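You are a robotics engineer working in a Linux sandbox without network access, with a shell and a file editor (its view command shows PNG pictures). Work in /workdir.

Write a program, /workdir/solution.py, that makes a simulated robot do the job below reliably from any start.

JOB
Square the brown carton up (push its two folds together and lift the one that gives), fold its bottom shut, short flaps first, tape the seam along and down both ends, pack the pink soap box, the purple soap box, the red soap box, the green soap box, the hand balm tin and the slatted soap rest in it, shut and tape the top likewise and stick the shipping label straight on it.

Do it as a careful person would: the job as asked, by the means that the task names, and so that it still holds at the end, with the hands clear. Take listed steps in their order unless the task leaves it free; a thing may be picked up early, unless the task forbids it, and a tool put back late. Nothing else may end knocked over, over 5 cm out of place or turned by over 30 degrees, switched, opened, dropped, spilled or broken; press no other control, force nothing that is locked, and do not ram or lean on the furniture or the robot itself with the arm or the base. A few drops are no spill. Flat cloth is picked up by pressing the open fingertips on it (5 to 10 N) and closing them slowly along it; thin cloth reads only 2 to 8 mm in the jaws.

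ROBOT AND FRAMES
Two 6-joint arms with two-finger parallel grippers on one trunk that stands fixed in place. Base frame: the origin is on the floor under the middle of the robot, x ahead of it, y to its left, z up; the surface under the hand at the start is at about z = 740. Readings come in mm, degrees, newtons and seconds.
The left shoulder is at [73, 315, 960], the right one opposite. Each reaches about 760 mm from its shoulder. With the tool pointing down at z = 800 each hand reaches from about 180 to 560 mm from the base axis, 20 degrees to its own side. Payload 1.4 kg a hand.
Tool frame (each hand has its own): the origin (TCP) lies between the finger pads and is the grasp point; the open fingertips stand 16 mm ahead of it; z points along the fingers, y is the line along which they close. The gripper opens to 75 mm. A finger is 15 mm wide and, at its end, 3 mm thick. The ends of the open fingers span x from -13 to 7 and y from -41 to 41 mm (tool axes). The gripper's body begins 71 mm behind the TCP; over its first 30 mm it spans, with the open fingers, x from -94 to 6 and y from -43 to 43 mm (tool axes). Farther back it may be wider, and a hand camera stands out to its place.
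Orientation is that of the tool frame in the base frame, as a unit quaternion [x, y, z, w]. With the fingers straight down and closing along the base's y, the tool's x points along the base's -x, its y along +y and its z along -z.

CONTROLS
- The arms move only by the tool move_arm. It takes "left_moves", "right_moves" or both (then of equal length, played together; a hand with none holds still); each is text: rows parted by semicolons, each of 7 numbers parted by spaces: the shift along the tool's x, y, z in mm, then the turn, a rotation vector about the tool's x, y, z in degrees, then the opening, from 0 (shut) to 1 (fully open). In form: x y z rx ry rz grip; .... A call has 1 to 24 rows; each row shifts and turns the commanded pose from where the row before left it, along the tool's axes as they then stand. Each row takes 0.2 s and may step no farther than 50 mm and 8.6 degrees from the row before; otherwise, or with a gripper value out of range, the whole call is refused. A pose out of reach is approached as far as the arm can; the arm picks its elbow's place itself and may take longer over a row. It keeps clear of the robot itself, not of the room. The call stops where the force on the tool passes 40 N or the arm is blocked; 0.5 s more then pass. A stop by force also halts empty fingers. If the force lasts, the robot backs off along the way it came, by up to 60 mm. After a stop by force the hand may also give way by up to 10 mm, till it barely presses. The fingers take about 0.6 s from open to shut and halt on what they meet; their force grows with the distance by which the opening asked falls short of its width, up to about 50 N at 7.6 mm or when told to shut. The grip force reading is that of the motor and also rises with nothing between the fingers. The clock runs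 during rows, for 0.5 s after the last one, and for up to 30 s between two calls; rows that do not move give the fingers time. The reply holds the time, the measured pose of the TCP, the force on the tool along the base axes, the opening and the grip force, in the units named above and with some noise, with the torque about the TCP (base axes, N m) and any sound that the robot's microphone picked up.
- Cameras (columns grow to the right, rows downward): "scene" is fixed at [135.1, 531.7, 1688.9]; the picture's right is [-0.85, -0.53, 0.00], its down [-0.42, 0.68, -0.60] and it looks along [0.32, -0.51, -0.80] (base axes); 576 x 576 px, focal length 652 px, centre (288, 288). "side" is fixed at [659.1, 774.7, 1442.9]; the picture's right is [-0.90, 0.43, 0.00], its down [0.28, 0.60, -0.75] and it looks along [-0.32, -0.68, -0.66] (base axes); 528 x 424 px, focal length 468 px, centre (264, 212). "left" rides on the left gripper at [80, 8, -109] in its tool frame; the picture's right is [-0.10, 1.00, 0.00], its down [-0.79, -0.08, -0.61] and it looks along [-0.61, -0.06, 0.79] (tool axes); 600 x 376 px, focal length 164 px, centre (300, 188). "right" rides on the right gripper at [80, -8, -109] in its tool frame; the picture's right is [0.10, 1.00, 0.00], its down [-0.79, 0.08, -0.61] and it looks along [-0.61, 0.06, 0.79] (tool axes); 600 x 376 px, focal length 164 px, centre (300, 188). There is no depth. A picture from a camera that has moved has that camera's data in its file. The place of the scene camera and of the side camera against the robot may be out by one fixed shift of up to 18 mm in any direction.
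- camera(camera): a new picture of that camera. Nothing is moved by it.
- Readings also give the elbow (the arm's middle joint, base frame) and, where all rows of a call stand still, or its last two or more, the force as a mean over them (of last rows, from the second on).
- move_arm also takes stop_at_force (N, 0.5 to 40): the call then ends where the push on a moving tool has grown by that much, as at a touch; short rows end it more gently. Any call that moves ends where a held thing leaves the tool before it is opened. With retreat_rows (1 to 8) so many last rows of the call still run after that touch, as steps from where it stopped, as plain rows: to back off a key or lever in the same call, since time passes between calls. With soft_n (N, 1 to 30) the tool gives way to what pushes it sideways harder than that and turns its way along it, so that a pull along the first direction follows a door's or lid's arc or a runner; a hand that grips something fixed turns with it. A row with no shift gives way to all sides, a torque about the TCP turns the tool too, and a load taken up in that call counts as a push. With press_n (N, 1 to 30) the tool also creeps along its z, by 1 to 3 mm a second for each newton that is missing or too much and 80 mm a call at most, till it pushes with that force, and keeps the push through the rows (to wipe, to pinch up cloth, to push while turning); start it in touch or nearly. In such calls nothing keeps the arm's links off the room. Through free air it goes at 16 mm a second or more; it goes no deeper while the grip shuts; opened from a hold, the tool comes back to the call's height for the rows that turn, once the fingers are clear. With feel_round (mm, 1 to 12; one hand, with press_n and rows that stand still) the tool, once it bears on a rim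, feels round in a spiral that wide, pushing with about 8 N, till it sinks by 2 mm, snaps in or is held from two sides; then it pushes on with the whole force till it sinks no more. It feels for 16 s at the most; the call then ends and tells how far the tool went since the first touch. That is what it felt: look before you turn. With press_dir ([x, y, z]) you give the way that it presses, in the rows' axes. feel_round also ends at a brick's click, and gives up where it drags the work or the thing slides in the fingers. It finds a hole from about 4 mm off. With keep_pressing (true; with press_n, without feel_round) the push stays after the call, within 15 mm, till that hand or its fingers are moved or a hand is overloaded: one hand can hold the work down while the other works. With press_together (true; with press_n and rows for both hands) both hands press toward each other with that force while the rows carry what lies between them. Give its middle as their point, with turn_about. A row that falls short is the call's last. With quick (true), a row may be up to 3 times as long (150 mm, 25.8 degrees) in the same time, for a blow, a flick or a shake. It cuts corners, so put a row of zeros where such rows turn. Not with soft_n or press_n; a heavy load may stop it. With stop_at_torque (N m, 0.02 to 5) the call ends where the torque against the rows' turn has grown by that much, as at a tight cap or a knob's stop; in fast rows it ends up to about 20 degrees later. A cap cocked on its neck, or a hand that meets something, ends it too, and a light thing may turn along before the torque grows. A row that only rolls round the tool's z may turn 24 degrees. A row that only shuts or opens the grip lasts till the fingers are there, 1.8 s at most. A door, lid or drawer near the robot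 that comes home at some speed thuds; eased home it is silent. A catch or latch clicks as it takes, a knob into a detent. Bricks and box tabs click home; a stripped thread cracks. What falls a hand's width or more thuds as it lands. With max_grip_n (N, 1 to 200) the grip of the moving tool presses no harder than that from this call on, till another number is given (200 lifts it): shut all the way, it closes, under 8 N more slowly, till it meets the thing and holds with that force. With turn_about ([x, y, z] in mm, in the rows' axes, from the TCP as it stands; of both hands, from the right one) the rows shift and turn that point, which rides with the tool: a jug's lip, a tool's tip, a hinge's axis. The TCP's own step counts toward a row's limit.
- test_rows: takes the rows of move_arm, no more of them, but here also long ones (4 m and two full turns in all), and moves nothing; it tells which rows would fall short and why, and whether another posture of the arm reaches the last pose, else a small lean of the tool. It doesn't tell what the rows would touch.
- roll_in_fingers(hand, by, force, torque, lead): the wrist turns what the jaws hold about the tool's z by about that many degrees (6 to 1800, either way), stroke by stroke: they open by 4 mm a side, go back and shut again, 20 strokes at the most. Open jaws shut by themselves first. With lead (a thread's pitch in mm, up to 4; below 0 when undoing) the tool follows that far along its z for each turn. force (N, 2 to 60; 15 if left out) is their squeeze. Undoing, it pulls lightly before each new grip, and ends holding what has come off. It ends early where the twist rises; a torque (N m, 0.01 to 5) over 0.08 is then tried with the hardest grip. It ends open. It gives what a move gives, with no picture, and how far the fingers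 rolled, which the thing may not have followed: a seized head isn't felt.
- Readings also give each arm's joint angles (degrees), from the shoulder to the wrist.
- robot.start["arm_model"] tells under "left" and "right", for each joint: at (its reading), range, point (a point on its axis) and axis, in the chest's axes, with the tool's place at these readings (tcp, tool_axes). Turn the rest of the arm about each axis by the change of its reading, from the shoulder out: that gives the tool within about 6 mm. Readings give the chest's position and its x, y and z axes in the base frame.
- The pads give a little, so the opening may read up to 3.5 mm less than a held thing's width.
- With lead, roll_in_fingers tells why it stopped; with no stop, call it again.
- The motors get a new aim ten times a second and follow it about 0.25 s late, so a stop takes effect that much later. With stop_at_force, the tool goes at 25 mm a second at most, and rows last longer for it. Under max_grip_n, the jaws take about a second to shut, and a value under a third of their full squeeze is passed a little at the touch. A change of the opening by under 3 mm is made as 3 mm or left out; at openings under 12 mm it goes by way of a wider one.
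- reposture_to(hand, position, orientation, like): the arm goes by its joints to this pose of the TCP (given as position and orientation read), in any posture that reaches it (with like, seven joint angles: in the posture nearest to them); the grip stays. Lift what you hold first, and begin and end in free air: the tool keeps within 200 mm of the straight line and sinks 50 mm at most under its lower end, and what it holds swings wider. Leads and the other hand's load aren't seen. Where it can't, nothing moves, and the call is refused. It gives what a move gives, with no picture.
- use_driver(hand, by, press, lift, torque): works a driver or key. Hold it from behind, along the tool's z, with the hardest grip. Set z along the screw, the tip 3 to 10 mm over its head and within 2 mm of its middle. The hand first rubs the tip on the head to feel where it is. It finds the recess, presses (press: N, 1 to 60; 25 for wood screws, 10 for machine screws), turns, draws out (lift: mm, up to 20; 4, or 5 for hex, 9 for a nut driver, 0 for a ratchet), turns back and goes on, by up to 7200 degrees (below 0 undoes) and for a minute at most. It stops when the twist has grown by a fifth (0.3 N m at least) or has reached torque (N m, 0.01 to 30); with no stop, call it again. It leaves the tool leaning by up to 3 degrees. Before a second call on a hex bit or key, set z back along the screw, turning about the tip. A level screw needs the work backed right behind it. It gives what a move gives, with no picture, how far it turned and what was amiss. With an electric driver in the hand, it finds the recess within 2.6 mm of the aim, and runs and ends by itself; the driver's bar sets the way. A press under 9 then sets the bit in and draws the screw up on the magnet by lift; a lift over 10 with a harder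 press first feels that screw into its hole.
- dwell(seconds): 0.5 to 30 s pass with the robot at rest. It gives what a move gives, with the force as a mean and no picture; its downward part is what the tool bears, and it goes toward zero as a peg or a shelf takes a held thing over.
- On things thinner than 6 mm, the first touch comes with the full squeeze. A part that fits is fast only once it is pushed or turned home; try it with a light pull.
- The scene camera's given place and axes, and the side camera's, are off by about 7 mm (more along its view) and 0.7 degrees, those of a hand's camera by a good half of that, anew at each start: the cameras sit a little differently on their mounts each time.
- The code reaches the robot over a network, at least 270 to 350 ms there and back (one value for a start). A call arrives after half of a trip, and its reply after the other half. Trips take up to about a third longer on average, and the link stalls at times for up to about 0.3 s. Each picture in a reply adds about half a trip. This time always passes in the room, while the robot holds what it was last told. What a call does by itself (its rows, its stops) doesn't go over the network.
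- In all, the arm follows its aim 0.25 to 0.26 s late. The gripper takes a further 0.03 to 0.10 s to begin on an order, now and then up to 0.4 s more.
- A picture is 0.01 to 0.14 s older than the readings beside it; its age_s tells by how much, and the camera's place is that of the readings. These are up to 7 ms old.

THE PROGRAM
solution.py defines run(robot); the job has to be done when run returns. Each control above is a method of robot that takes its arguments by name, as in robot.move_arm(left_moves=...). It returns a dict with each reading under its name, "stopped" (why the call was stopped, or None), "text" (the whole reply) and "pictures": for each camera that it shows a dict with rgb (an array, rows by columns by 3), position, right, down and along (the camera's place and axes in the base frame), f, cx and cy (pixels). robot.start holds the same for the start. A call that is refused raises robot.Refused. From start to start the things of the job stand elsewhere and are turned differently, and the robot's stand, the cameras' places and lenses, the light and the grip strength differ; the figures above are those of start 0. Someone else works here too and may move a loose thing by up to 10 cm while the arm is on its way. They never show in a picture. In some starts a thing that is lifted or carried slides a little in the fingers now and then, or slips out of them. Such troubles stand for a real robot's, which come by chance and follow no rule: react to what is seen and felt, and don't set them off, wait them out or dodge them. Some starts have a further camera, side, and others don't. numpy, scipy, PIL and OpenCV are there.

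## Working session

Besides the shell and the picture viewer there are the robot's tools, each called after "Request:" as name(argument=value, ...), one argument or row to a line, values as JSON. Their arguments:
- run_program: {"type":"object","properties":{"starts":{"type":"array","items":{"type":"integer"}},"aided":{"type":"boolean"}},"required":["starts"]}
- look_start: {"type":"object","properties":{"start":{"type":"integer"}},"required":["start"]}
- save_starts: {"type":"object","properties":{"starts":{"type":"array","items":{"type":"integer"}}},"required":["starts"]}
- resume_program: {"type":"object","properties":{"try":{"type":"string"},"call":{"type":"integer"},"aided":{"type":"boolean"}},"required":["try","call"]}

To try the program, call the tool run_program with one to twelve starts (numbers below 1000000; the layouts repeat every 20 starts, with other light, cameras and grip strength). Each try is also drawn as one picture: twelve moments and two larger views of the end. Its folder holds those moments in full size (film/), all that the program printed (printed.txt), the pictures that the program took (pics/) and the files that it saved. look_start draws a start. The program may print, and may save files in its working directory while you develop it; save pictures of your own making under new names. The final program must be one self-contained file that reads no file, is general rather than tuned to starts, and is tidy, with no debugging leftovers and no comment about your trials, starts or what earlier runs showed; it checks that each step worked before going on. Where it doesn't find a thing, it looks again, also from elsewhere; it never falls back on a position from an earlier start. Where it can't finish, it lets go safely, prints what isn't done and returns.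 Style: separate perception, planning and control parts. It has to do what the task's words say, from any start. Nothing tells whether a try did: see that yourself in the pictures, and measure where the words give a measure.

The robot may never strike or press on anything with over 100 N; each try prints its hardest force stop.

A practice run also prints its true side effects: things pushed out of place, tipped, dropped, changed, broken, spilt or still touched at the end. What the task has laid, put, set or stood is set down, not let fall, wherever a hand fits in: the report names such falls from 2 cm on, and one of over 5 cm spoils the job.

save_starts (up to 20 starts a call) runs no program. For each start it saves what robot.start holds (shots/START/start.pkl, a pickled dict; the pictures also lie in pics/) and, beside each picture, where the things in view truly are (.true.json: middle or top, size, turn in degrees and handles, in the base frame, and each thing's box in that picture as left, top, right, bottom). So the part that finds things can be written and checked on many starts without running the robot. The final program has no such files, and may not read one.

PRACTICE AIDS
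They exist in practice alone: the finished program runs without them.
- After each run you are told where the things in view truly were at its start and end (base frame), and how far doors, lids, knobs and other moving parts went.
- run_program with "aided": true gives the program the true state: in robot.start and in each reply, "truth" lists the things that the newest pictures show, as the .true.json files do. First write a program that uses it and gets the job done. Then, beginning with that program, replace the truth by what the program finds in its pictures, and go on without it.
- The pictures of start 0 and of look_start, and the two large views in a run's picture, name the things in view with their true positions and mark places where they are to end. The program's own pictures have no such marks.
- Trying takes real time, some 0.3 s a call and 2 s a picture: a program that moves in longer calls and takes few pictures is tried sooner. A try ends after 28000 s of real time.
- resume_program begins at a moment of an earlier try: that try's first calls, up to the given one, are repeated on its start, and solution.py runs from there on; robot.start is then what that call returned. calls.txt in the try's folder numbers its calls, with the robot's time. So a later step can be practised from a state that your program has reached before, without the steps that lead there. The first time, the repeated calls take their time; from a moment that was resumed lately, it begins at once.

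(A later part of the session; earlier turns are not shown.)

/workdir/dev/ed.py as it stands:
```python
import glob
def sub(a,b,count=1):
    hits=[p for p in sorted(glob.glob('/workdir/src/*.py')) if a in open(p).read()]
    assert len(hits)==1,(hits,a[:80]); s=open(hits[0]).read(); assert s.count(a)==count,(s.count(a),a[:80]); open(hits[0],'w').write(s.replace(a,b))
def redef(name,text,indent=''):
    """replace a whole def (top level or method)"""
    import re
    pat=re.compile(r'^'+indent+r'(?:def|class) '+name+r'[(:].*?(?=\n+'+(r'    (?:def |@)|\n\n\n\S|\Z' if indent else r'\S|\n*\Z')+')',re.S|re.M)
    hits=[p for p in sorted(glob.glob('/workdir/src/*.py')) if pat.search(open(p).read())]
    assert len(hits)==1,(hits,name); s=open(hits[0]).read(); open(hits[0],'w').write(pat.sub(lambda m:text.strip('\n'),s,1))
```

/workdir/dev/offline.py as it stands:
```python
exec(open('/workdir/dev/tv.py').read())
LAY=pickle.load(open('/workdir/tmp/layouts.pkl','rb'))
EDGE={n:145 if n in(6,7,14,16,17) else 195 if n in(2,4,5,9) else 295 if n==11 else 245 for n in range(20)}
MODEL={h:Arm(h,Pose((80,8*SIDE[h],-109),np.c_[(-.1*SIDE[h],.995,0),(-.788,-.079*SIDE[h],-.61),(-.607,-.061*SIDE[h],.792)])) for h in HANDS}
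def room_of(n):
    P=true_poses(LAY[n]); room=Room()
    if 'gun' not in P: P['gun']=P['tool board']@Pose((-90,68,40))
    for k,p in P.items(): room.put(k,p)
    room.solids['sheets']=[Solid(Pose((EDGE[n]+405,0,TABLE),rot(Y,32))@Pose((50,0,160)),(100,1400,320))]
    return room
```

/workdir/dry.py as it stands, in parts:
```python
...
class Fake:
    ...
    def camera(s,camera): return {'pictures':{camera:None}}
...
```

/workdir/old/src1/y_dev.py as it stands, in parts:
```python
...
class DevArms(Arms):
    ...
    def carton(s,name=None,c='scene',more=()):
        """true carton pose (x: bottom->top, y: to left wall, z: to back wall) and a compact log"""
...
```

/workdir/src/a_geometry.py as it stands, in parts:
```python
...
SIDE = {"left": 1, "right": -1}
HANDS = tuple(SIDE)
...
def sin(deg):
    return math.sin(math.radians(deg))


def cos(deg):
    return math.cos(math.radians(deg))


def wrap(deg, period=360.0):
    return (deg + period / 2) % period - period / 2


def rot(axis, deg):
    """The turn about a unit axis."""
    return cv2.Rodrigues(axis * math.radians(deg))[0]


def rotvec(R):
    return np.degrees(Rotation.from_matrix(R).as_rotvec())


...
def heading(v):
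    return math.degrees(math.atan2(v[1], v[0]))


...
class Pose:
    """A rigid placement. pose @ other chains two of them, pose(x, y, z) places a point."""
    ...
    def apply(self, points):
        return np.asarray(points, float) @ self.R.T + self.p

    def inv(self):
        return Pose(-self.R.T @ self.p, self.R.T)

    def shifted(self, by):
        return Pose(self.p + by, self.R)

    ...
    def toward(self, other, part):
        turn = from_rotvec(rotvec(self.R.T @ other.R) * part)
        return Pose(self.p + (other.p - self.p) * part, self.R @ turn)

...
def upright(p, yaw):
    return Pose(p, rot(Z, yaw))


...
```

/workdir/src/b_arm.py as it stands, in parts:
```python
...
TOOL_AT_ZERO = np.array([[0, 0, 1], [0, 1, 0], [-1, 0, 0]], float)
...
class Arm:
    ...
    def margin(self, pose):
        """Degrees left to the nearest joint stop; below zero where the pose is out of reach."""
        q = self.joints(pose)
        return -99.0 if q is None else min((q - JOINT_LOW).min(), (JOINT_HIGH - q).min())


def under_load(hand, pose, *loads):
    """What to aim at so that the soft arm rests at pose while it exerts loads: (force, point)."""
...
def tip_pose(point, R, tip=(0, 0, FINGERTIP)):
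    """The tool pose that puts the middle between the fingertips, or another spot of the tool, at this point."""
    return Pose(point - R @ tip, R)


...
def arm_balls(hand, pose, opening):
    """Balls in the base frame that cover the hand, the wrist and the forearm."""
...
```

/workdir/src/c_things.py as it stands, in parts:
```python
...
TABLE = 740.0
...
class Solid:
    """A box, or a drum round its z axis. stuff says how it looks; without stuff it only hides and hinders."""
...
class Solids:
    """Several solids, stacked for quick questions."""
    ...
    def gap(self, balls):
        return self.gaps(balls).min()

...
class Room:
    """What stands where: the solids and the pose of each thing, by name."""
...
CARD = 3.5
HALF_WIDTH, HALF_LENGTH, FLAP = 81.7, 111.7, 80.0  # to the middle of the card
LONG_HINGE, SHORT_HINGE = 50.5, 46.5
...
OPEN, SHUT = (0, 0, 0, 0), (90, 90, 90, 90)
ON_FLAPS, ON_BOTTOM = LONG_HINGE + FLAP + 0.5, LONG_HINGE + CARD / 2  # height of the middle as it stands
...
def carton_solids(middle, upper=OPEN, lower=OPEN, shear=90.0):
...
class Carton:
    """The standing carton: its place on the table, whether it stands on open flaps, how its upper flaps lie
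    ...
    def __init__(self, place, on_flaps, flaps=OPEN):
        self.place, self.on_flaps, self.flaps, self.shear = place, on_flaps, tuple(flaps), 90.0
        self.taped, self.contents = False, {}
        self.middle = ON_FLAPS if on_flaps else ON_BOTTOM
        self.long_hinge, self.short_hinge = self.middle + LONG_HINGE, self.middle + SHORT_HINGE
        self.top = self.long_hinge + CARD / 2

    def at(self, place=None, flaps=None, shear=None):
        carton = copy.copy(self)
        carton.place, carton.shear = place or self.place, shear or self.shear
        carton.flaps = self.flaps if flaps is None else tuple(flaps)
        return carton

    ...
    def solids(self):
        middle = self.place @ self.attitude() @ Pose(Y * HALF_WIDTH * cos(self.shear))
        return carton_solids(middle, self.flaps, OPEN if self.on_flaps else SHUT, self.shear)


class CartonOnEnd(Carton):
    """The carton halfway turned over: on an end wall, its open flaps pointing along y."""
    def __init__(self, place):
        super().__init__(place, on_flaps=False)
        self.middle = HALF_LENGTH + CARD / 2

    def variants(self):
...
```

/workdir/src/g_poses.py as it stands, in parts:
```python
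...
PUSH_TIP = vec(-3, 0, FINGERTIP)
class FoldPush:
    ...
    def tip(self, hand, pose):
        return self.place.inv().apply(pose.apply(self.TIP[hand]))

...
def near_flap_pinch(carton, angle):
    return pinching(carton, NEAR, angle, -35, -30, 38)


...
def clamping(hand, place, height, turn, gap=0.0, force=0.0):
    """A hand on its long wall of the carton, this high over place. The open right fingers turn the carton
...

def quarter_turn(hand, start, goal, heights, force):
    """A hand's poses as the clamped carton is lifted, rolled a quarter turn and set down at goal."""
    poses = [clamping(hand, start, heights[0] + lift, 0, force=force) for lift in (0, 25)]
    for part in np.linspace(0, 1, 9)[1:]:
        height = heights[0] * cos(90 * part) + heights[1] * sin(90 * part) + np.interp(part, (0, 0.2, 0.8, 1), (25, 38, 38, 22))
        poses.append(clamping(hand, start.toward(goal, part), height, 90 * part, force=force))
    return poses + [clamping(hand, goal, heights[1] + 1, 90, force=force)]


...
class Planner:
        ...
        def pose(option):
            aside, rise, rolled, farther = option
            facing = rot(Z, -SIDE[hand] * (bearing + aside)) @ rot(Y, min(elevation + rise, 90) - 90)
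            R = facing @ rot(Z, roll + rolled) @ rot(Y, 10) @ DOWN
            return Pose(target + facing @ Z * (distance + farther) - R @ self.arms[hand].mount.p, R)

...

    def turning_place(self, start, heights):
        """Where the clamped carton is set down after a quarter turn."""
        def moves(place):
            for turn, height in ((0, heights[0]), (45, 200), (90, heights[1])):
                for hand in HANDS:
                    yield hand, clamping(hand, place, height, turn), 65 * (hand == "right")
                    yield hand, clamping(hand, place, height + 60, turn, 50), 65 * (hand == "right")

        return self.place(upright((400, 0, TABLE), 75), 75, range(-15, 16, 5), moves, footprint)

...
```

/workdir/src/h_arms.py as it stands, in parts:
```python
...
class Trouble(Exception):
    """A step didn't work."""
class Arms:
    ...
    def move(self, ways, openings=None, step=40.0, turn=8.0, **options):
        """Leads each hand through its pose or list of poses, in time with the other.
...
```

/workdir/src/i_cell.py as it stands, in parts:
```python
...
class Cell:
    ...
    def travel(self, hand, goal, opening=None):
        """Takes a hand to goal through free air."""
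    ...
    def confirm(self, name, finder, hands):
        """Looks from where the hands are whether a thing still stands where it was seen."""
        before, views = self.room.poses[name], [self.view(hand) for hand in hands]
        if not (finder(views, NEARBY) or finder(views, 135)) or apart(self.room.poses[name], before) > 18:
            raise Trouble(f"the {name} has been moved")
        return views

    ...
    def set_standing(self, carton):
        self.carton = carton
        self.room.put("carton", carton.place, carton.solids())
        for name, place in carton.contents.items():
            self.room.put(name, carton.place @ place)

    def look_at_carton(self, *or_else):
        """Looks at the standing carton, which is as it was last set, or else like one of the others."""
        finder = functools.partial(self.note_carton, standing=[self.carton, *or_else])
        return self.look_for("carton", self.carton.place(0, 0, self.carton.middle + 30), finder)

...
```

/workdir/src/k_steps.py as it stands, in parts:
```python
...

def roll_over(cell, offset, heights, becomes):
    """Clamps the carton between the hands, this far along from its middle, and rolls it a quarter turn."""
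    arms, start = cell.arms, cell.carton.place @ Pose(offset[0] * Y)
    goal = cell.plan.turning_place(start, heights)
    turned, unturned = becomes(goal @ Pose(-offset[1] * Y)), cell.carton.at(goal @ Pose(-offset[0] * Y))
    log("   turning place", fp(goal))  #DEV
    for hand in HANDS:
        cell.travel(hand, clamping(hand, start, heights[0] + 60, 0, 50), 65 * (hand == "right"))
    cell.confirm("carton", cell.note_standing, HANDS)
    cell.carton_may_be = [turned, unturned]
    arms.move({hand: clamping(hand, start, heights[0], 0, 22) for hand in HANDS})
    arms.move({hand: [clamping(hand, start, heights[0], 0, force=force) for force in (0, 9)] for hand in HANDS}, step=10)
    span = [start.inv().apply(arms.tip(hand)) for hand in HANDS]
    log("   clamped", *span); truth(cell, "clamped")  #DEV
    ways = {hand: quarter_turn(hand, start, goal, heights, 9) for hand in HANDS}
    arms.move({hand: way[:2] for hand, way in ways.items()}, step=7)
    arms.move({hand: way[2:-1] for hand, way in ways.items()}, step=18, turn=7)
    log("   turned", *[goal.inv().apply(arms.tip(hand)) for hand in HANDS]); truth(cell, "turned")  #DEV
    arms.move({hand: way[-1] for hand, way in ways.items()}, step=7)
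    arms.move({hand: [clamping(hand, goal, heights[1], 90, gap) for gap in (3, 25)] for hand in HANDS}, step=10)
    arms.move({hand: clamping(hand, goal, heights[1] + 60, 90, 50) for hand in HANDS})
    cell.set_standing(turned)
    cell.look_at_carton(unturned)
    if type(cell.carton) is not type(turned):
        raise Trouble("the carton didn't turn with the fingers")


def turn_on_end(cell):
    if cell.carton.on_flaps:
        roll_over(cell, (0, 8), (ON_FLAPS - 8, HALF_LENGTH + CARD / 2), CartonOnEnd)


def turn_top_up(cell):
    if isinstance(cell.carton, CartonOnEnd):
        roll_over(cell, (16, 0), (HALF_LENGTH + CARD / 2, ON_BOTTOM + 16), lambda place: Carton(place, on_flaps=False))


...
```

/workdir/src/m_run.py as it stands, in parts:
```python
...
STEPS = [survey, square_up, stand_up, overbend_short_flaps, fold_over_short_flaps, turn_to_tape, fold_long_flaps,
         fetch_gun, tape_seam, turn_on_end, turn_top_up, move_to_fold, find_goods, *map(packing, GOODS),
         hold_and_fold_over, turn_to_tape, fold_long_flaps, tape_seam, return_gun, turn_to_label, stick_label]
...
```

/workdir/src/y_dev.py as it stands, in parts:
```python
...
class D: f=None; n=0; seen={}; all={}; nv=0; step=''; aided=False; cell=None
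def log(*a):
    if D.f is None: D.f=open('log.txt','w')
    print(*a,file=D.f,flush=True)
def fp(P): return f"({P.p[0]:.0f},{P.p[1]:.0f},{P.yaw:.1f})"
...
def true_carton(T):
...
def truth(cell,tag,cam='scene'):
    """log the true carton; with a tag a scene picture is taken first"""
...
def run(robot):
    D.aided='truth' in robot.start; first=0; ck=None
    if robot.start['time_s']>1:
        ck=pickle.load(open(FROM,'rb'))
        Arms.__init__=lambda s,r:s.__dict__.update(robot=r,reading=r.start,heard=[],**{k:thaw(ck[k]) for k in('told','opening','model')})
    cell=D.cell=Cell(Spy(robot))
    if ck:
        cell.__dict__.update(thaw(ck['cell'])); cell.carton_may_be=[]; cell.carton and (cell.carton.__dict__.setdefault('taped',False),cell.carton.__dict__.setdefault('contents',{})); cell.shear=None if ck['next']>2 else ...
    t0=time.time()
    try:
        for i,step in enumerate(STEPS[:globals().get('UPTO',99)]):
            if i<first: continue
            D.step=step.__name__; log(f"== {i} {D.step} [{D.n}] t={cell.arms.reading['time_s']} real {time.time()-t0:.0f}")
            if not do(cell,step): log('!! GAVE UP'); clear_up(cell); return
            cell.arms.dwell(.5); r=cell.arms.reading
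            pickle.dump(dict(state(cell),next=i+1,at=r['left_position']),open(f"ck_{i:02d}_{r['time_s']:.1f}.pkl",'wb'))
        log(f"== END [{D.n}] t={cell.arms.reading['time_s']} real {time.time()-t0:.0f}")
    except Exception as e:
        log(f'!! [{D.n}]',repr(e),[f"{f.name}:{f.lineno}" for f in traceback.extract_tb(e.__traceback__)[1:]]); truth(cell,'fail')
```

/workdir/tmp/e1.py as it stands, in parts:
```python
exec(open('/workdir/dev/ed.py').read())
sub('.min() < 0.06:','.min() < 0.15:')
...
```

View /workdir/tmp/a.png

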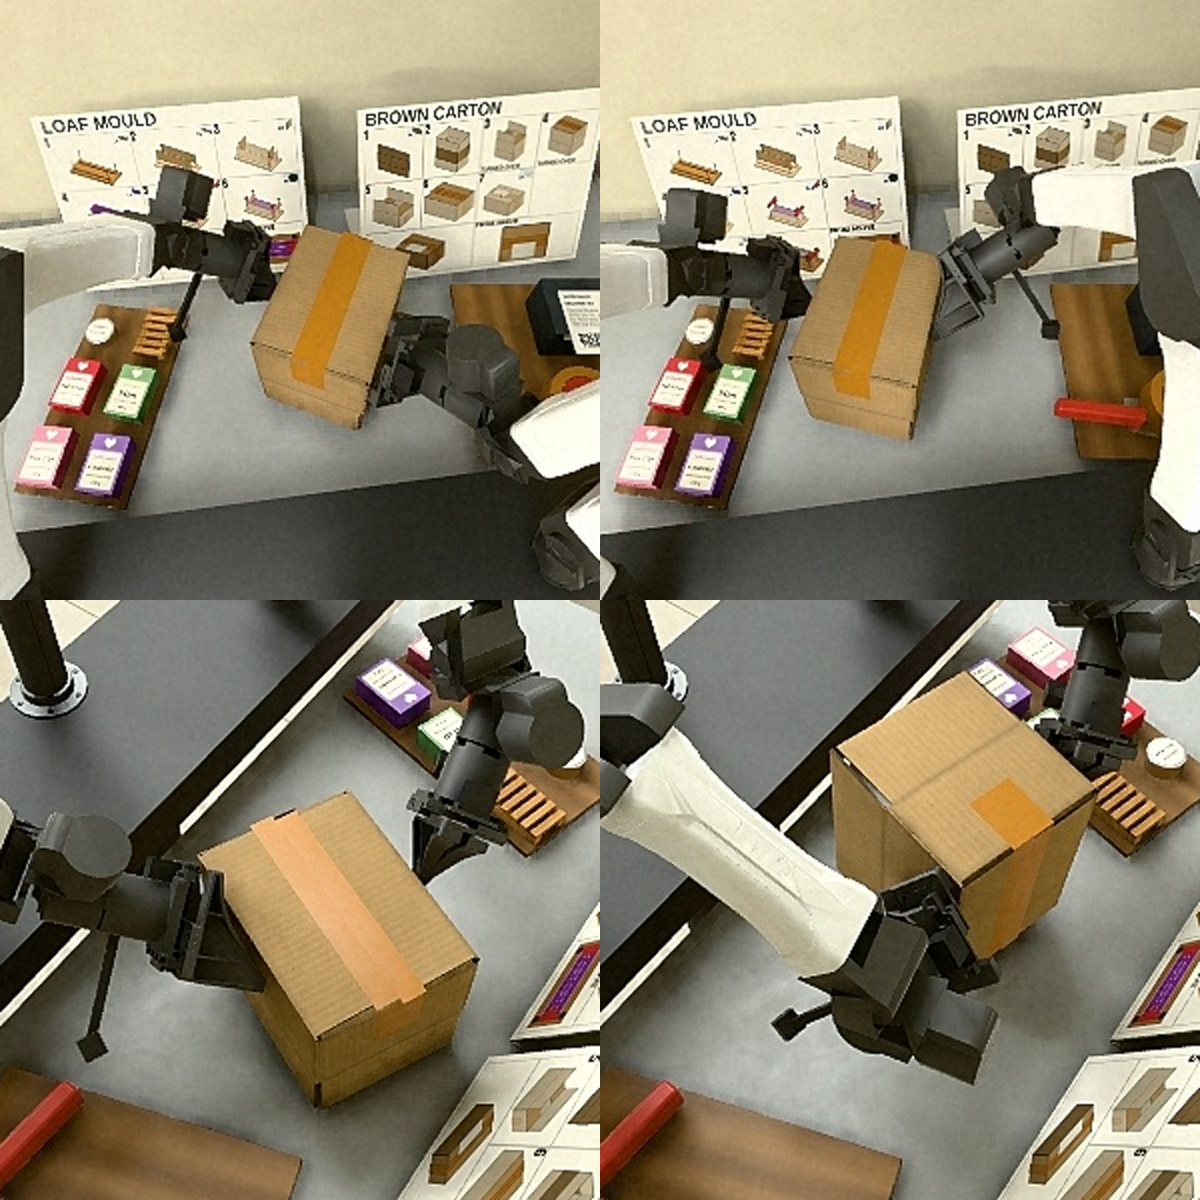

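```bash
cd /workdir && cat > tmp/t3.py <<'E'
exec(open('dev/offline.py').read())
def cl(hand,place,h,turn,a0,cone,spin,gap=0):
    s=SIDE[hand]
    R=rot(X,turn+a0)@rot(Z,90+90*s)@rot(Y,cone)@TOOL_AT_ZERO@rot(Z,spin)
    return tip_pose(place(s*(83.4+gap),0,h),place.R@R)
def carton_at(place,h,turn):
    return Solids(carton_solids(place@Pose(h*Z,rot(X,turn))@Pose(8*Z),SHUT,OPEN))
table=Solids([Solid(Pose((500,0,TABLE-50)),(1400,2400,100))]); rob=Solids(Room().solids['robot'])
for yaw in (75,82,90):
  for x in (400,):
    place=upright((x,0,TABLE),yaw)
    for hand in HANDS:
        res=[]
        for cone,spin,a0 in itertools.product(range(20,61,5),range(-180,180,15),range(-80,1,10)):
            m=99; g=99
            for turn,h in ((0,123),(45,200),(90,113),(0,183),(90,173),(22,190),(68,190)):
                P=cl(hand,place,h,turn,a0,cone,spin); m=min(m,MODEL[hand].margin(P))
                if m<2: break
            if m<2: continue
            for turn,h in ((0,123),(90,113)):
                P=cl(hand,place,h,turn,a0,cone,spin); B=arm_balls(hand,P,65); keep=np.linalg.norm(B[:,:3]-P.p,axis=1)>62
                g=min(g,carton_at(place,h,turn).gap(B[keep]),rob.gap(B)-10,table.gap(B)-35)
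            res.append((min(m,g*1.5+3),cone,spin,a0,round(m),round(g)))
        res.sort(reverse=True); print(yaw,x,hand,[r[1:] for r in res[:7]])
E
python3 tmp/t3.py
```

```text
75 400 left [(30, 165, -80, 9, 11), (30, -180, -80, 9, 28), (25, 165, -80, 9, 10), (35, -165, -80, 8, 32), (35, -180, -80, 8, 30), (30, -165, -80, 8, 32), (25, -180, -80, 8, 19)]
75 400 right [(40, 135, -40, 20, 17), (35, 135, -40, 20, 13), (35, 120, -40, 20, 16), (40, 120, -40, 19, 12), (40, 150, -40, 19, 15), (35, 75, -40, 20, 11), (30, 120, -50, 19, 13)]
82 400 left [(25, -180, -70, 15, 13), (25, 165, -70, 15, 8), (20, -165, -70, 15, 10), (30, 165, -70, 14, 11), (25, -165, -70, 14, 18), (30, -180, -70, 14, 22), (20, -150, -70, 13, 9)]
82 400 right [(35, 150, -50, 23, 20), (35, 135, -50, 22, 21), (30, 150, -50, 21, 14), (30, 135, -50, 21, 20), (30, 120, -50, 21, 13), (30, 90, -50, 21, 16), (35, 120, -50, 21, 16)]
90 400 left [(30, -165, -60, 21, 18), (25, -150, -60, 20, 17), (25, -135, -60, 20, 12), (25, -105, -60, 20, 12), (25, -90, -60, 20, 21), (30, -150, -60, 20, 24), (25, -75, -60, 19, 17)]
90 400 right [(30, 165, -60, 21, 18), (25, 150, -60, 20, 17), (25, 135, -60, 20, 12), (25, 105, -60, 20, 12), (25, 90, -60, 20, 21), (30, 150, -60, 20, 24), (25, 75, -60, 19, 17)]
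```

```bash
cd /workdir && cat > tmp/t4.py <<'E'
exec(open('tmp/t3.py').read().split('for yaw in')[0])
for cone,a0 in ((30,-60),(30,-68),(24,-66)):
  print('cone',cone,a0)
  for x,y in ((410,-60),(400,0),(360,0),(440,0)):
    o=[]
    for yaw in (55,65,75,85,95):
        place=upright((x,y,TABLE),yaw)
        o.append(f"{yaw}: "+' '.join('/'.join(f"{min(MODEL[hand].margin(cl(hand,place,h+u,turn,a0,cone,180,g)) for u,g in ((0,0),(60,50))):.0f}" for hand in HANDS) for turn,h in ((0,123),(45,160),(90,100))))
    print((x,y),*o,sep=' | ')
c=Carton(Pose(),False)
for x in (360,400,440): print(x,[(yaw,round(min(MODEL['left'].margin(near_flap_pinch(c.at(upright((x,0,TABLE),yaw)),0)@Pose(-b*Z)) for b in (0,60)))) for yaw in (65,75,85,95,-95,-85)])
E
python3 tmp/t4.py
```

```text
cone 30 -60
(410, -60) | 55: 12/-33 -99/-25 -99/-48 | 65: 14/-17 -1/-10 -99/-21 | 75: 21/1 26/7 -17/6 | 85: 19/20 10/26 11/6 | 95: 9/14 -6/19 -15/-12
(400, 0) | 55: -5/-25 -99/-36 -99/-58 | 65: 12/-19 -11/-23 -99/-46 | 75: 15/-6 15/-10 -21/-20 | 85: 21/9 26/7 0/7 | 95: 9/21 7/26 7/0
(360, 0) | 55: 7/-99 -26/-39 -99/-59 | 65: 12/-34 -1/-26 -31/-49 | 75: 15/-19 20/-11 -11/-22 | 85: 19/-0 25/5 7/5 | 95: -0/19 5/25 5/7
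(440, 0) | 55: -99/-14 -99/-33 -99/-60 | 65: 12/-8 -99/-22 -99/-44 | 75: 15/3 8/-8 -99/-18 | 85: 21/17 27/8 -8/8 | 95: 17/21 8/27 8/-8
cone 30 -68
(410, -60) | 55: 8/-99 -99/-21 -99/-44 | 65: 12/-28 10/-7 -99/-20 | 75: 20/-11 25/8 -7/5 | 85: 13/8 11/25 10/13 | 95: 0/12 -4/25 -14/-5
(400, 0) | 55: -5/-34 -99/-30 -99/-60 | 65: 9/-28 -3/-19 -99/-42 | 75: 13/-16 24/-7 -13/-19 | 85: 15/-1 25/8 8/6 | 95: -1/15 8/25 6/8
(360, 0) | 55: 7/-99 -19/-33 -99/-60 | 65: 9/-99 6/-21 -23/-45 | 75: 13/-29 25/-8 -4/-22 | 85: 6/-12 25/7 14/4 | 95: -12/6 7/25 4/14
(440, 0) | 55: -99/-22 -99/-28 -99/-58 | 65: 9/-16 -99/-17 -99/-40 | 75: 13/-6 17/-5 -29/-17 | 85: 21/7 26/9 1/7 | 95: 7/21 9/26 7/1
cone 24 -66
(410, -60) | 55: -99/-42 -99/-23 -99/-53 | 65: 8/-25 -4/-10 -99/-29 | 75: 14/-7 20/6 -9/1 | 85: 16/13 9/20 6/11 | 95: 2/8 -7/17 -23/-8
(400, 0) | 55: -99/-37 -99/-32 -99/-60 | 65: 8/-27 -17/-22 -99/-52 | 75: 8/-14 13/-10 -16/-28 | 85: 14/2 20/6 6/2 | 95: 2/14 6/20 2/6
(360, 0) | 55: -24/-99 -36/-34 -99/-61 | 65: 8/-43 -6/-24 -27/-55 | 75: 8/-26 18/-11 -7/-31 | 85: 12/-8 20/5 12/-0 | 95: -8/12 5/20 -0/12
(440, 0) | 55: -99/-24 -99/-30 -99/-59 | 65: 3/-16 -99/-20 -99/-50 | 75: 8/-4 5/-9 -33/-26 | 85: 15/10 20/7 -1/3 | 95: 10/15 7/20 3/-1
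360 [(65, 41), (75, 35), (85, 28), (95, 19), (-95, -99), (-85, -99)]
400 [(65, 42), (75, 36), (85, 28), (95, 18), (-95, -99), (-85, -99)]
440 [(65, 42), (75, 36), (85, 27), (95, 16), (-95, -99), (-85, -99)]
```

```bash
cd /workdir && cat rs; cat > tmp/x1.py <<'E'
def cl(hand,place,h,turn,g,gap=0,force=0):
    s=SIDE[hand]; a0,cone,spin,rate,skew=g
    R=rot(X,turn*rate+a0)@rot(Z,90+90*s)@rot(Z,skew)@rot(Y,cone)@TOOL_AT_ZERO@rot(Z,spin)
    point=place(s*(83.45+gap),0,h)
    return under_load(hand,tip_pose(point,place.R@R,(3,0,16)),(-s*force*place.R[:,0],point))
def trial(cell,tag,L=(-35,45,-70,0,0),R=(-50,38,0,1,0),F=9,op=(0,65)):
    arms=cell.arms; G=dict(left=L,right=R); O=dict(zip(HANDS,op))
    arms.robot.camera(camera='scene'); C=true_carton(D.seen); P=upright((*C.p[:2],TABLE),wrap(heading(C.R[:,1])-90-75,180)+75)
    arms.move({h:cl(h,P,123,0,G[h],22) for h in HANDS},O)
    arms.move({h:[cl(h,P,123,0,G[h],0,f) for f in (0,F)] for h in HANDS},step=10)
    arms.move({h:cl(h,P,150,0,G[h],0,F) for h in HANDS},step=7)
    out=[]
    for turns in ((10,20),(30,40),(30,20,10,0)):
        arms.move({h:[cl(h,P,123*cos(t)+113*sin(t)+32,t,G[h],0,F) for t in turns] for h in HANDS},step=18,turn=7)
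        arms.robot.camera(camera='scene'); C=true_carton(D.seen); u=P.R.T@C.R[:,0]; u*=np.sign(u[2])
        dev=[rotvec((P.R.T@arms.pose(h).R)@(P.R.T@cl(h,P,150,turns[-1],G[h]).R).T) for h in HANDS]
        out.append(f"{turns[-1]}: roll {-math.degrees(math.asin(u[1])):.0f} pitch {math.degrees(math.asin(u[0])):.1f} yaw {wrap(heading(C.R[:,2])-P.yaw,180):.1f} R{dev[1]}")
    log(tag,*out)
    arms.move({h:cl(h,P,124,0,G[h],0,F) for h in HANDS},step=7)
    arms.move({h:[cl(h,P,124,0,G[h],g) for g in (3,25)] for h in HANDS},step=10)
def exp(cell):
    P=cell.carton.place
    for hand in HANDS: cell.travel(hand, clamping(hand, P, 183, 0, 50), 65 * (hand == "right"))
    trial(cell,'base')
    trial(cell,'left rolls',L=(-45,45,-70,.7,0))
    trial(cell,'skew+4',R=(-50,38,0,1,4))
    trial(cell,'skew-4',R=(-50,38,0,1,-4))
    trial(cell,'left corner',L=(-35,40,-30,0,0))
    trial(cell,'left cone35',L=(-35,35,-70,0,0))
    trial(cell,'right cone30',R=(-50,30,0,1,0))
    trial(cell,'F14 open75',F=14,op=(0,75))
    trial(cell,'F5',F=5)
    raise SystemError
STEPS[9]=exp
E
./rs 84_76 9 "$(cat tmp/x1.py)"
```

```text
#!/bin/bash
# ./rs RUN_START STEP [extra python]: dev build that resumes at step STEP (number); prints the try and the call
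cd /workdir; r=${1%_*}; s=${1#*_}; d=runs/$(printf %03d $((10#$r)))_start$s
f=$(ls $d/ck_$(printf %02d $(($2-1)))_*.pkl | tail -1)
./mk "FROM='/workdir/$f'
$3"; python3 -c "import pickle;print('${d#runs/}',pickle.load(open('$f','rb'))['n'])"
084_start76 256
```

Request:
resume_program(
  try="084_start76",
  call=256,
  aided=true,
)

```text
start 76: the program ran to its end; ended at 813 s after 195 calls; force stops 0; side effects: none; picture: runs/085_start76/film.png
truly, at the start (base frame, mm): brown carton middle [315.0, 25.0, 742.0], turned -93.0 degrees; pink soap box middle [281.0, 357.0, 766.0], turned -102.0 degrees; brown carton inside top [271.0, 27.0, 823.0], turned -93.0 degrees; purple soap box middle [258.0, 270.0, 766.0], turned -104.0 degrees; red soap box middle [390.0, 328.0, 766.0], turned -106.0 degrees; green soap box middle [367.0, 241.0, 766.0], turned -108.0 degrees; hand balm tin middle [487.0, 304.0, 763.0], turned -105.0 degrees; slatted soap rest middle [478.0, 211.0, 760.0], turned -15.0 degrees; shipping label middle [374.0, -492.0, 826.0], turned -97.0 degrees; brown carton front bottom flap middle [224.0, 29.0, 742.0], turned to 0.0 degrees (shut 90.0, open 0.0); order board middle [378.0, 284.0, 745.0], turned -105.0 degrees; brown carton left bottom flap middle [229.0, 59.0, 748.0], turned to 0.0 degrees (shut 90.0, open 0.0); brown carton left wall middle [317.0, 55.0, 748.0], turned to 2.0 degrees (shut 90.0, open 0.0); brown carton back bottom flap middle [216.0, -131.0, 751.0], turned to 0.0 degrees (shut 90.0, open 0.0); brown carton back wall middle [307.0, -135.0, 751.0], turned to 178.0 degrees (shut 90.0, open 0.0); brown carton left top flap middle [404.0, 50.0, 748.0], turned to 0.0 degrees (shut 90.0, open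 0.0)
truly, at the end (base frame, mm): brown carton middle [257.0, -176.0, 792.0], turned 145.0 degrees; pink soap box middle [283.0, 363.0, 766.0], turned -101.0 degrees; brown carton inside top [304.0, -109.0, 748.0], turned 145.0 degrees; purple soap box middle [261.0, 276.0, 766.0], turned -103.0 degrees; red soap box middle [393.0, 335.0, 766.0], turned -106.0 degrees; green soap box middle [382.0, 268.0, 766.0], turned -103.0 degrees; hand balm tin middle [490.0, 312.0, 763.0], turned -105.0 degrees; slatted soap rest middle [542.0, 235.0, 760.0], turned -5.0 degrees; shipping label middle [374.0, -492.0, 826.0], turned -97.0 degrees; brown carton front top flap middle [274.0, -152.0, 870.0], turned to 48.2 degrees (shut 90.0, open 0.0); brown carton left top flap middle [393.0, -171.0, 880.0], turned to 0.4 degrees (shut 90.0, open 0.0); red tape gun middle [356.0, -357.0, 780.0], turned -7.0 degrees; packing tool board middle [348.0, -426.0, 745.0], turned -97.0 degrees; label feeder middle [400.0, -495.0, 788.0], turned -97.0 degrees; order board middle [381.0, 292.0, 745.0], turned -105.0 degrees; brown carton left wall middle [393.0, -172.0, 792.0], turned to 87.6 degrees (shut 90.0, open 0.0)
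truly, parts that move: brown carton front bottom flap turns from 90 (shut) to 0 (open) degrees: 0 at the start, -1.7 to 90.3 on the way, 90 at the end; brown carton left bottom flap turns from 90 (shut) to 0 (open) degrees: 0 at the start, 0 to 153.3 on the way, 89.7 at the end; brown carton left wall turns from 90 (shut) to 0 (open) degrees: 2 at the start, 2 to 135 on the way, 87.6 at the end; brown carton back bottom flap turns from 90 (shut) to 0 (open) degrees: 0 at the start, -14.3 to 90.4 on the way, 90 at the end; brown carton back wall turns from 90 (shut) to 0 (open) degrees: 178 at the start, 45 to 178 on the way, 92.4 at the end; brown carton left top flap turns from 90 (shut) to 0 (open) degrees: 0 at the start, 0 to 4.2 on the way, 0.4 at the end; brown carton front top flap turns from 90 (shut) to 0 (open) degrees: 0 at the start, -0.2 to 84.8 on the way, 48.2 at the end; brown carton back top flap turns from 90 (shut) to 0 (open) degrees: 0 at the start, -15.1 to 72.1 on the way, 25.7 at the end
exp: the right hand can't reach that far
exp: the right hand can't reach that far
exp: the left hand can't reach that far
exp: the carton can't be found
```

```bash
cd /workdir; ./lg 85 76 | grep -v TEXT | head -20 | cut -c1-240
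```

```text
#### 085_start76
== 9 exp [256] t=502.0 real 0
base 20: roll -38 pitch -0.2 yaw -1.8 R[0 0.6 -0.2] 40: roll -38 pitch -1.8 yaw -1.9 R[0.2 0.8 -0.1] 0: roll -37 pitch 3.3 yaw -4.7 R[0.7 0.1 -0.3]
left rolls 20: roll -33 pitch 0.1 yaw -2.4 R[0.4 0.3 -0.2] 40: roll -29 pitch -5.5 yaw -2.8 R[1.3 1.9 -1.1] 0: roll 20 pitch 0.7 yaw -3.2 R[0.6 0.6 0.7]
skew+4 20: roll -51 pitch -0.9 yaw 1.3 R[-0.4 0.2 -0.3] 40: roll -49 pitch -3.0 yaw 1.8 R[-0.4 0.5 -0.4] 0: roll -48 pitch 0.7 yaw -0.0 R[0.2 -0.3 -0.7]
!! [296] Trouble("the right hand can't reach that far") ['exp:2630', 'trial:2612']
 [297] TRUE trouble (283,4,55.1) z108 up[45.6 -34.2 -1.3] shear 87.6
 astray left 35
 standing (368,-90,82.9) flaps [88 92 91 90] sh 89.4 sure 0.18
 [306] TRUE (338,72,55.6) z52 up[57 0 0] flaps 1 1 1 1 shear 87.6
 standing (370,49,55.1) flaps [91 88 87 84] sh 89.1 sure 0.37
 [306] TRUE (338,72,55.6) z52 up[57 0 0] flaps 1 1 1 1 shear 87.6
 standing (363,55,54.9) flaps [92 79 90 84] sh 87.8 sure 0.39
 [310] TRUE (338,72,55.6) z52 up[57 0 0] flaps 1 1 1 1 shear 87.6
 standing (337,73,54.9) flaps [88 89 90 90] sh 91.5 sure 0.66
 [310] TRUE (338,72,55.6) z52 up[57 0 0] flaps 1 1 1 1 shear 87.6
base 20: roll 0 pitch 2.9 yaw -1.1 R[1.9 -5.6 1.2] 40: roll 0 pitch -0.1 yaw -1.0 R[0.5 -7.3 0.6] 0: roll 0 pitch -0.1 yaw -1.0 R[5.3 -14.9 1.1]
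left rolls 20: roll -0 pitch -0.0 yaw 0.6 R[2.3 -6.1 1.2] 40: roll 0 pitch -0.0 yaw 0.3 R[0.6 -7.3 0.6] 0: roll 0 pitch -0.1 yaw 0.6 R[5.4 -13.8 2 ]
skew+4 20: roll 0 pitch -0.1 yaw 0.4 R[1.7 -6.4 1.5] 40: roll 0 pitch -0.0 yaw 0.1 R[0.1 -7.1 0.6] 0: roll -0 pitch -0.1 yaw -0.1 R[2.4 -4.1 1.9]
skew-4 20: roll 17 pitch 53.7 yaw 38.4 R[1.8 -3.9 2.6] 40: roll 19 pitch 56.2 yaw 46.0 R[0.6 -3.6 1.7] 0: roll 9 pitch 45.6 yaw 18.4 R[3 -4.2 3.1]
```

```bash
cd /workdir && ls runs/085_start76/pics | head -30 | tr '\n' ' '; python3 dev/rec.py 85_76 258 272 | cut -c1-170
```

```text
300_scene.json 300_scene.png 305_scene.json 305_scene.png 307_scene.json 307_scene.png 309_scene.json 309_scene.png 312_scene.json 312_scene.png 317_scene.json 317_scene.png 319_scene.json 319_scene.png 321_scene.json 321_scene.png 324_scene.json 324_scene.png 329_scene.json 329_scene.png 331_scene.json 331_scene.png 333_scene.json 333_scene.png 336_scene.json 336_scene.png 338_scene.json 338_scene.png 346_left.json 346_left.png 258 l t508.9 [462.6  31.8 188.1] aim+ [-1.  -1.   1.1] F [-1.5 -0.2  0.5] w 0.0 
258 r t508.9 [ 350.7 -202.6  185. ] aim+ [ 0.3 -0.9  1.6] F [1.6 1.1 0.8] w 64.7 
260 l t510.6 [454.6   3.9 125.9] aim+ [-0.7  0.8 -0.6] F [-3.3  0.6  0.1] w 0.0 
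260 r t510.6 [ 356.7 -179.5  123.5] aim+ [ 2.5 -1.3  1. ] F [0.  0.  1.4] w 64.7 
261 l t512.7 [445.  -14.5 123.8] aim+ [-17.5 -14.2  11. ] F [ 6.5  9.1 -0.3] w 0.0 
261 r t512.7 [ 368.6 -160.5  123.1] aim+ [ 2.2 20.3 18.7] F [-5.  -8.7  0.2] w 64.7 
262 l t514.3 [445.3 -14.  147.9] aim+ [-17.8 -14.6  13.9] F [ 3.5  7.1 -2.9] w 0.0 
262 r t514.3 [ 368.7 -160.4  151.4] aim+ [ 1.5 19.8 17.5] F [-5.5 -6.5 -2.2] w 64.7 
263 l t516.0 [445.4 -12.9 183.3] aim+ [-17.9 -15.7  14.8] F [ 2.4  7.8 -2.7] w 0.0 
263 r t516.0 [ 368.7 -160.6  187.1] aim+ [ 5.7 17.4 20. ] F [-5.2 -7.7 -2. ] w 64.7 
265 l t518.0 [445.8 -13.5 196.9] aim+ [-18.3 -15.1  13.8] F [ 3.9  7.8 -1. ] w 0.0 
265 r t518.0 [ 367.8 -160.9  198. ] aim+ [10.2 14.3 19.7] F [-5.8 -6.4 -2.5] w 64.7 
267 l t521.0 [450.2 -16.1 160.3] aim+ [-22.7 -12.5   6.5] F [3.8 7.7 2.5] w 0.0 
267 r t521.0 [ 368.9 -160.5  155.1] aim+ [ 1.2 19.9 18.7] F [-3.8 -8.8  2.1] w 64.7 
269 l t523.5 [450.2 -16.9 129.9] aim+ [-22.7 -11.7   5.9] F [3.  6.7 2.5] w 0.0 
269 r t523.5 [ 369.4 -160.7  125.6] aim+ [ 1.3 20.5 17.2] F [-4.4 -7.5  2.2] w 64.7 
270 l t525.5 [457.    7.7 125. ] aim+ [-1.7 -0.2  1.2] F [-0.4 -0.4 -0.7] w 0.0 
270 r t525.5 [ 356.8 -181.4  125.5] aim+ [ 1.1 -2.1  0. ] F [ 0.3 -0.3 -1.7] w 64.7 
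272 l t527.1 [486.9  -9.3 126.1] aim+ [-2.  -0.6 -0.6] F [-2.6  0.9  0.3] w 0.0 
272 r t527.1 [ 394.9 -198.   124. ] aim+ [ 1.2 -0.4  0.5] F [-2.3  0.3  1.3] w 64.7 
```

```bash
cd /workdir; cat > tmp/t4.py <<'E'
exec(open('tmp/t3.py').read().split('for yaw in')[0])
for hand in HANDS:
    res=[]
    for cone,spin,a0 in itertools.product(range(30,56,5),range(-180,180,20),range(-70,71,10)):
        m=99
        for (x,y,yaw) in ((400,0,68),(410,-80,60),(430,0,75),(380,20,65)):
          place=upright((x,y,TABLE),yaw)
          for yy,h,g in ((76,143,0),(76,190,40),(60,250,0),(-50,187,0),(-50,230,40),(5,121,0),(80,175,0),(-10,95,0)):
            m=min(m,MODEL[hand].margin(cl(hand,place@Pose(yy*Y),h,0,a0,cone,spin,g)))
          if m<0: break
        if m<0: continue
        P=cl(hand,place,95,0,a0,cone,spin); B=arm_balls(hand,P,0); B=B[np.linalg.norm(B[:,:3]-P.p,axis=1)>40]
        g=(SIDE[hand]*place.inv().apply(B[:,:3])[:,0]-83.4-B[:,3]).min(); g2=min(table.gap(B)-45,rob.gap(arm_balls(hand,cl(hand,upright((380,20,TABLE),65)@Pose(76*Y),143,0,a0,cone,spin),0))-10)
        res.append((min(m,g*1.5+3,g2),cone,spin,a0,round(m),round(g),round(g2)))
    res.sort(reverse=True); print(hand,[r[1:] for r in res[:10]])
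E
python3 tmp/t4.py
```

```text
left [(50, -120, -50, 30, 20, 55), (45, -160, -40, 28, 16, 42), (50, -120, -40, 27, 20, 66), (45, -100, -50, 26, 20, 33), (45, -120, -50, 26, 24, 52), (45, -140, -50, 25, 26, 55), (45, -160, -50, 25, 16, 41), (50, -120, -60, 25, 20, 31), (50, -140, -50, 29, 14, 58), (50, -140, -40, 30, 14, 63)]
right [(50, 100, 0, 29, 18, 72), (40, 60, 10, 28, 17, 49), (45, 80, 0, 27, 18, 67), (40, 80, 10, 27, 22, 65), (40, 60, 0, 25, 17, 38), (45, 100, 0, 25, 22, 68), (40, 100, 10, 25, 27, 53), (50, 100, -10, 25, 18, 73), (45, 100, 10, 24, 22, 62), (35, 60, 10, 24, 22, 39)]
```

```bash
cd /workdir && python3 - <<'E'
exec(open('/workdir/dev/ed.py').read())
redef('clamping','''def clamping(hand, axis, gap=0.0, force=0.0):
    """The shut fingers on this hand's long wall, where the x axis of axis passes through the carton."""
    R = rot(X, -40) @ rot(Z, 180) if hand == "left" else np.eye(3)
    R = R @ rot(Y, 45) @ TOOL_AT_ZERO @ rot(Z, -80 * SIDE[hand])
    point = axis(SIDE[hand] * (HALF_WIDTH + CARD / 2 + gap), 0, 0)
    return under_load(hand, tip_pose(point, axis.R @ R, PUSH_TIP), (-SIDE[hand] * force * axis.R[:, 0], point))
''')
redef('quarter_turn','''def quarter_turn(carton, turned):
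    """The way of the clamping axis that rolls the carton over its far lower edge. The carton hinges freely on the
    fingertips, so they take it where it will hang nearly as it is to stand, lift it past the tipping point and set it down."""
    y, z = carton.hangs_from
    ahead = y + carton.ends[0]
    start = carton.place @ Pose((0, y, z))
    top = turned.place @ Pose((0, 70, math.hypot(ahead, z) + 13))
    end = turned.place @ Pose((0, turned.ends[1] - z, ahead + 1))
    return [start, start.toward(top, 0.15).shifted(8 * Z), top, top.toward(end, 0.8), end]
''')
sub('''        self.top = self.long_hinge + CARD / 2
''','''        self.top = self.long_hinge + CARD / 2
        self.ends = (HALF_LENGTH + CARD / 2,) * 2  # how far it reaches toward -y and +y
        self.hangs_from = (78, 132)  # y and z of a spot on its long walls from which it hangs rolled a quarter turn
''')
sub('''        self.middle = HALF_LENGTH + CARD / 2
''','''        self.middle, self.ends, self.hangs_from = self.ends[0], (ON_BOTTOM, ON_FLAPS), (LONG_HINGE - 8, HALF_LENGTH + 9)
''')
redef('turning_place','''    def turning_place(self, carton, turned):
        """Where the clamped carton is set down after a quarter turn."""
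        def standing(middle):
            return turned.at(middle @ Pose(Y * (turned.ends[0] - turned.ends[1]) / 2))

        def moves(middle):
            *_, top, _, end = quarter_turn(carton, standing(middle))
            for hand, (axis, gap) in itertools.product(HANDS, ((top, 0), (end, 0), (end.shifted(40 * Z), 50))):
                yield hand, clamping(hand, axis, gap), 0

        return standing(self.place(upright((395, 0, TABLE), 68), 75, range(-15, 16, 5), moves, footprint)).place
''','    ')
redef('roll_over','''def roll_over(cell, turned):
    """Clamps the carton between two fingertips and rolls it a quarter turn, so that it stands like turned."""
    def clamp(axes, gap=0.0, force=0.0, **pace):
        cell.arms.move({hand: [clamping(hand, axis, gap, force) for axis in axes] for hand in HANDS}, **pace)

    turned = turned.at(cell.plan.turning_place(cell.carton, turned))
    log("   turning place", fp(turned.place))  #DEV
    for hand in HANDS:
        cell.travel(hand, clamping(hand, quarter_turn(cell.carton, turned)[0].shifted(40 * Z), 50), 0)
    cell.confirm("carton", cell.note_standing, HANDS)
    way = quarter_turn(cell.carton, turned)
    unturned = cell.carton.at(turned.place @ Pose(Y * (70 - cell.carton.hangs_from[0])))
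    cell.carton_may_be = [turned, unturned]
    clamp(way[:1], gap=20)
    for force in (0, 8):
        clamp(way[:1], force=force, step=10)
    log("   clamped", *[way[0].inv().apply(cell.arms.tip(hand)) for hand in HANDS]); truth(cell, "clamped")  #DEV
    clamp(way[1:-1], force=8, step=11)
    log("   turned", *[way[-1].inv().apply(cell.arms.tip(hand)) for hand in HANDS]); truth(cell, "turned")  #DEV
    clamp(way[-1:], force=8, step=6)
    for gap in (3, 25):
        clamp(way[-1:], gap, step=10)
    clamp([way[-1].shifted(40 * Z)], 50)
    cell.set_standing(turned)
    cell.look_at_carton(unturned)
    if type(cell.carton) is not type(turned):
        raise Trouble("the carton didn't roll over")
''')
redef('turn_on_end','''def turn_on_end(cell):
    if cell.carton.on_flaps:
        roll_over(cell, CartonOnEnd(Pose()))
''')
redef('turn_top_up','''def turn_top_up(cell):
    if isinstance(cell.carton, CartonOnEnd):
        roll_over(cell, Carton(Pose(), on_flaps=False))
''')
sub("cell.carton.__dict__.setdefault('contents',{}));","cell.carton.__dict__.setdefault('contents',{}),[cell.carton.__dict__.setdefault(k,v) for k,v in Carton(Pose(),1).__dict__.items()]);")
E
./mk; for n in 0 16 14; do python3 dev/dryrun.py $n -v | sed -n '/== turn_on_end/,/== move_to/p;$p' | sed 's/.*\(turn_on_end m.*\) | move_to.*/\1/' | cut -c1-150; done; ./rs 84_76 9 "UPTO=12"
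```

```text
== turn_on_end
   turning place (432,-15,68.0)
   astray right 17
   clamped [67.  10.7  5.9] [-67.9  -3.1  15.4]
   turned [67.2 24.9 16.4] [-71.3  14.1  22. ]
== turn_top_up
   turning place (395,0,68.0)
   clamped [67.8 10.9  5.6] [-70.4  -1.5  12.6]
   turned [67.9 26.4 19.7] [-70.2  13.7  26.9]
== move_to_fold
turn_on_end m14 g63ro a99 | turn_top_up m32 g72go a99
== turn_on_end
   turning place (417,-15,68.0)
   astray right 18
   clamped [70.  10.3  5.7] [-71.1  -1.8  12.1]
   turned [67.6 24.9 16.3] [-71.3  13.9  22.1]
== turn_top_up
   turning place (380,0,68.0)
   clamped [68.2 10.9  5.6] [-70.3  -1.8  12.7]
   turned [68.3 26.4 19.7] [-70.1  13.4  27. ]
== move_to_fold
turn_on_end m16 g45ro a99 | turn_top_up m32 g62ro a99
== turn_on_end
   turning place (447,-30,68.0)
   astray right 15
   clamped [68.8 10.7  5.6] [-71.1  -1.9  12.2]
   turned [67.  24.9 16.3] [-71.6  14.7  21.5]
== turn_top_up
   turning place (410,-15,68.0)
   clamped [67.6 10.9  5.6] [-70.9  -0.9  11.9]
   turned [67.7 26.4 19.7] [-70.7  14.3  26.2]
== move_to_fold
turn_on_end m16 g38ro a99 | turn_top_up m33 g72go a99
084_start76 256
```

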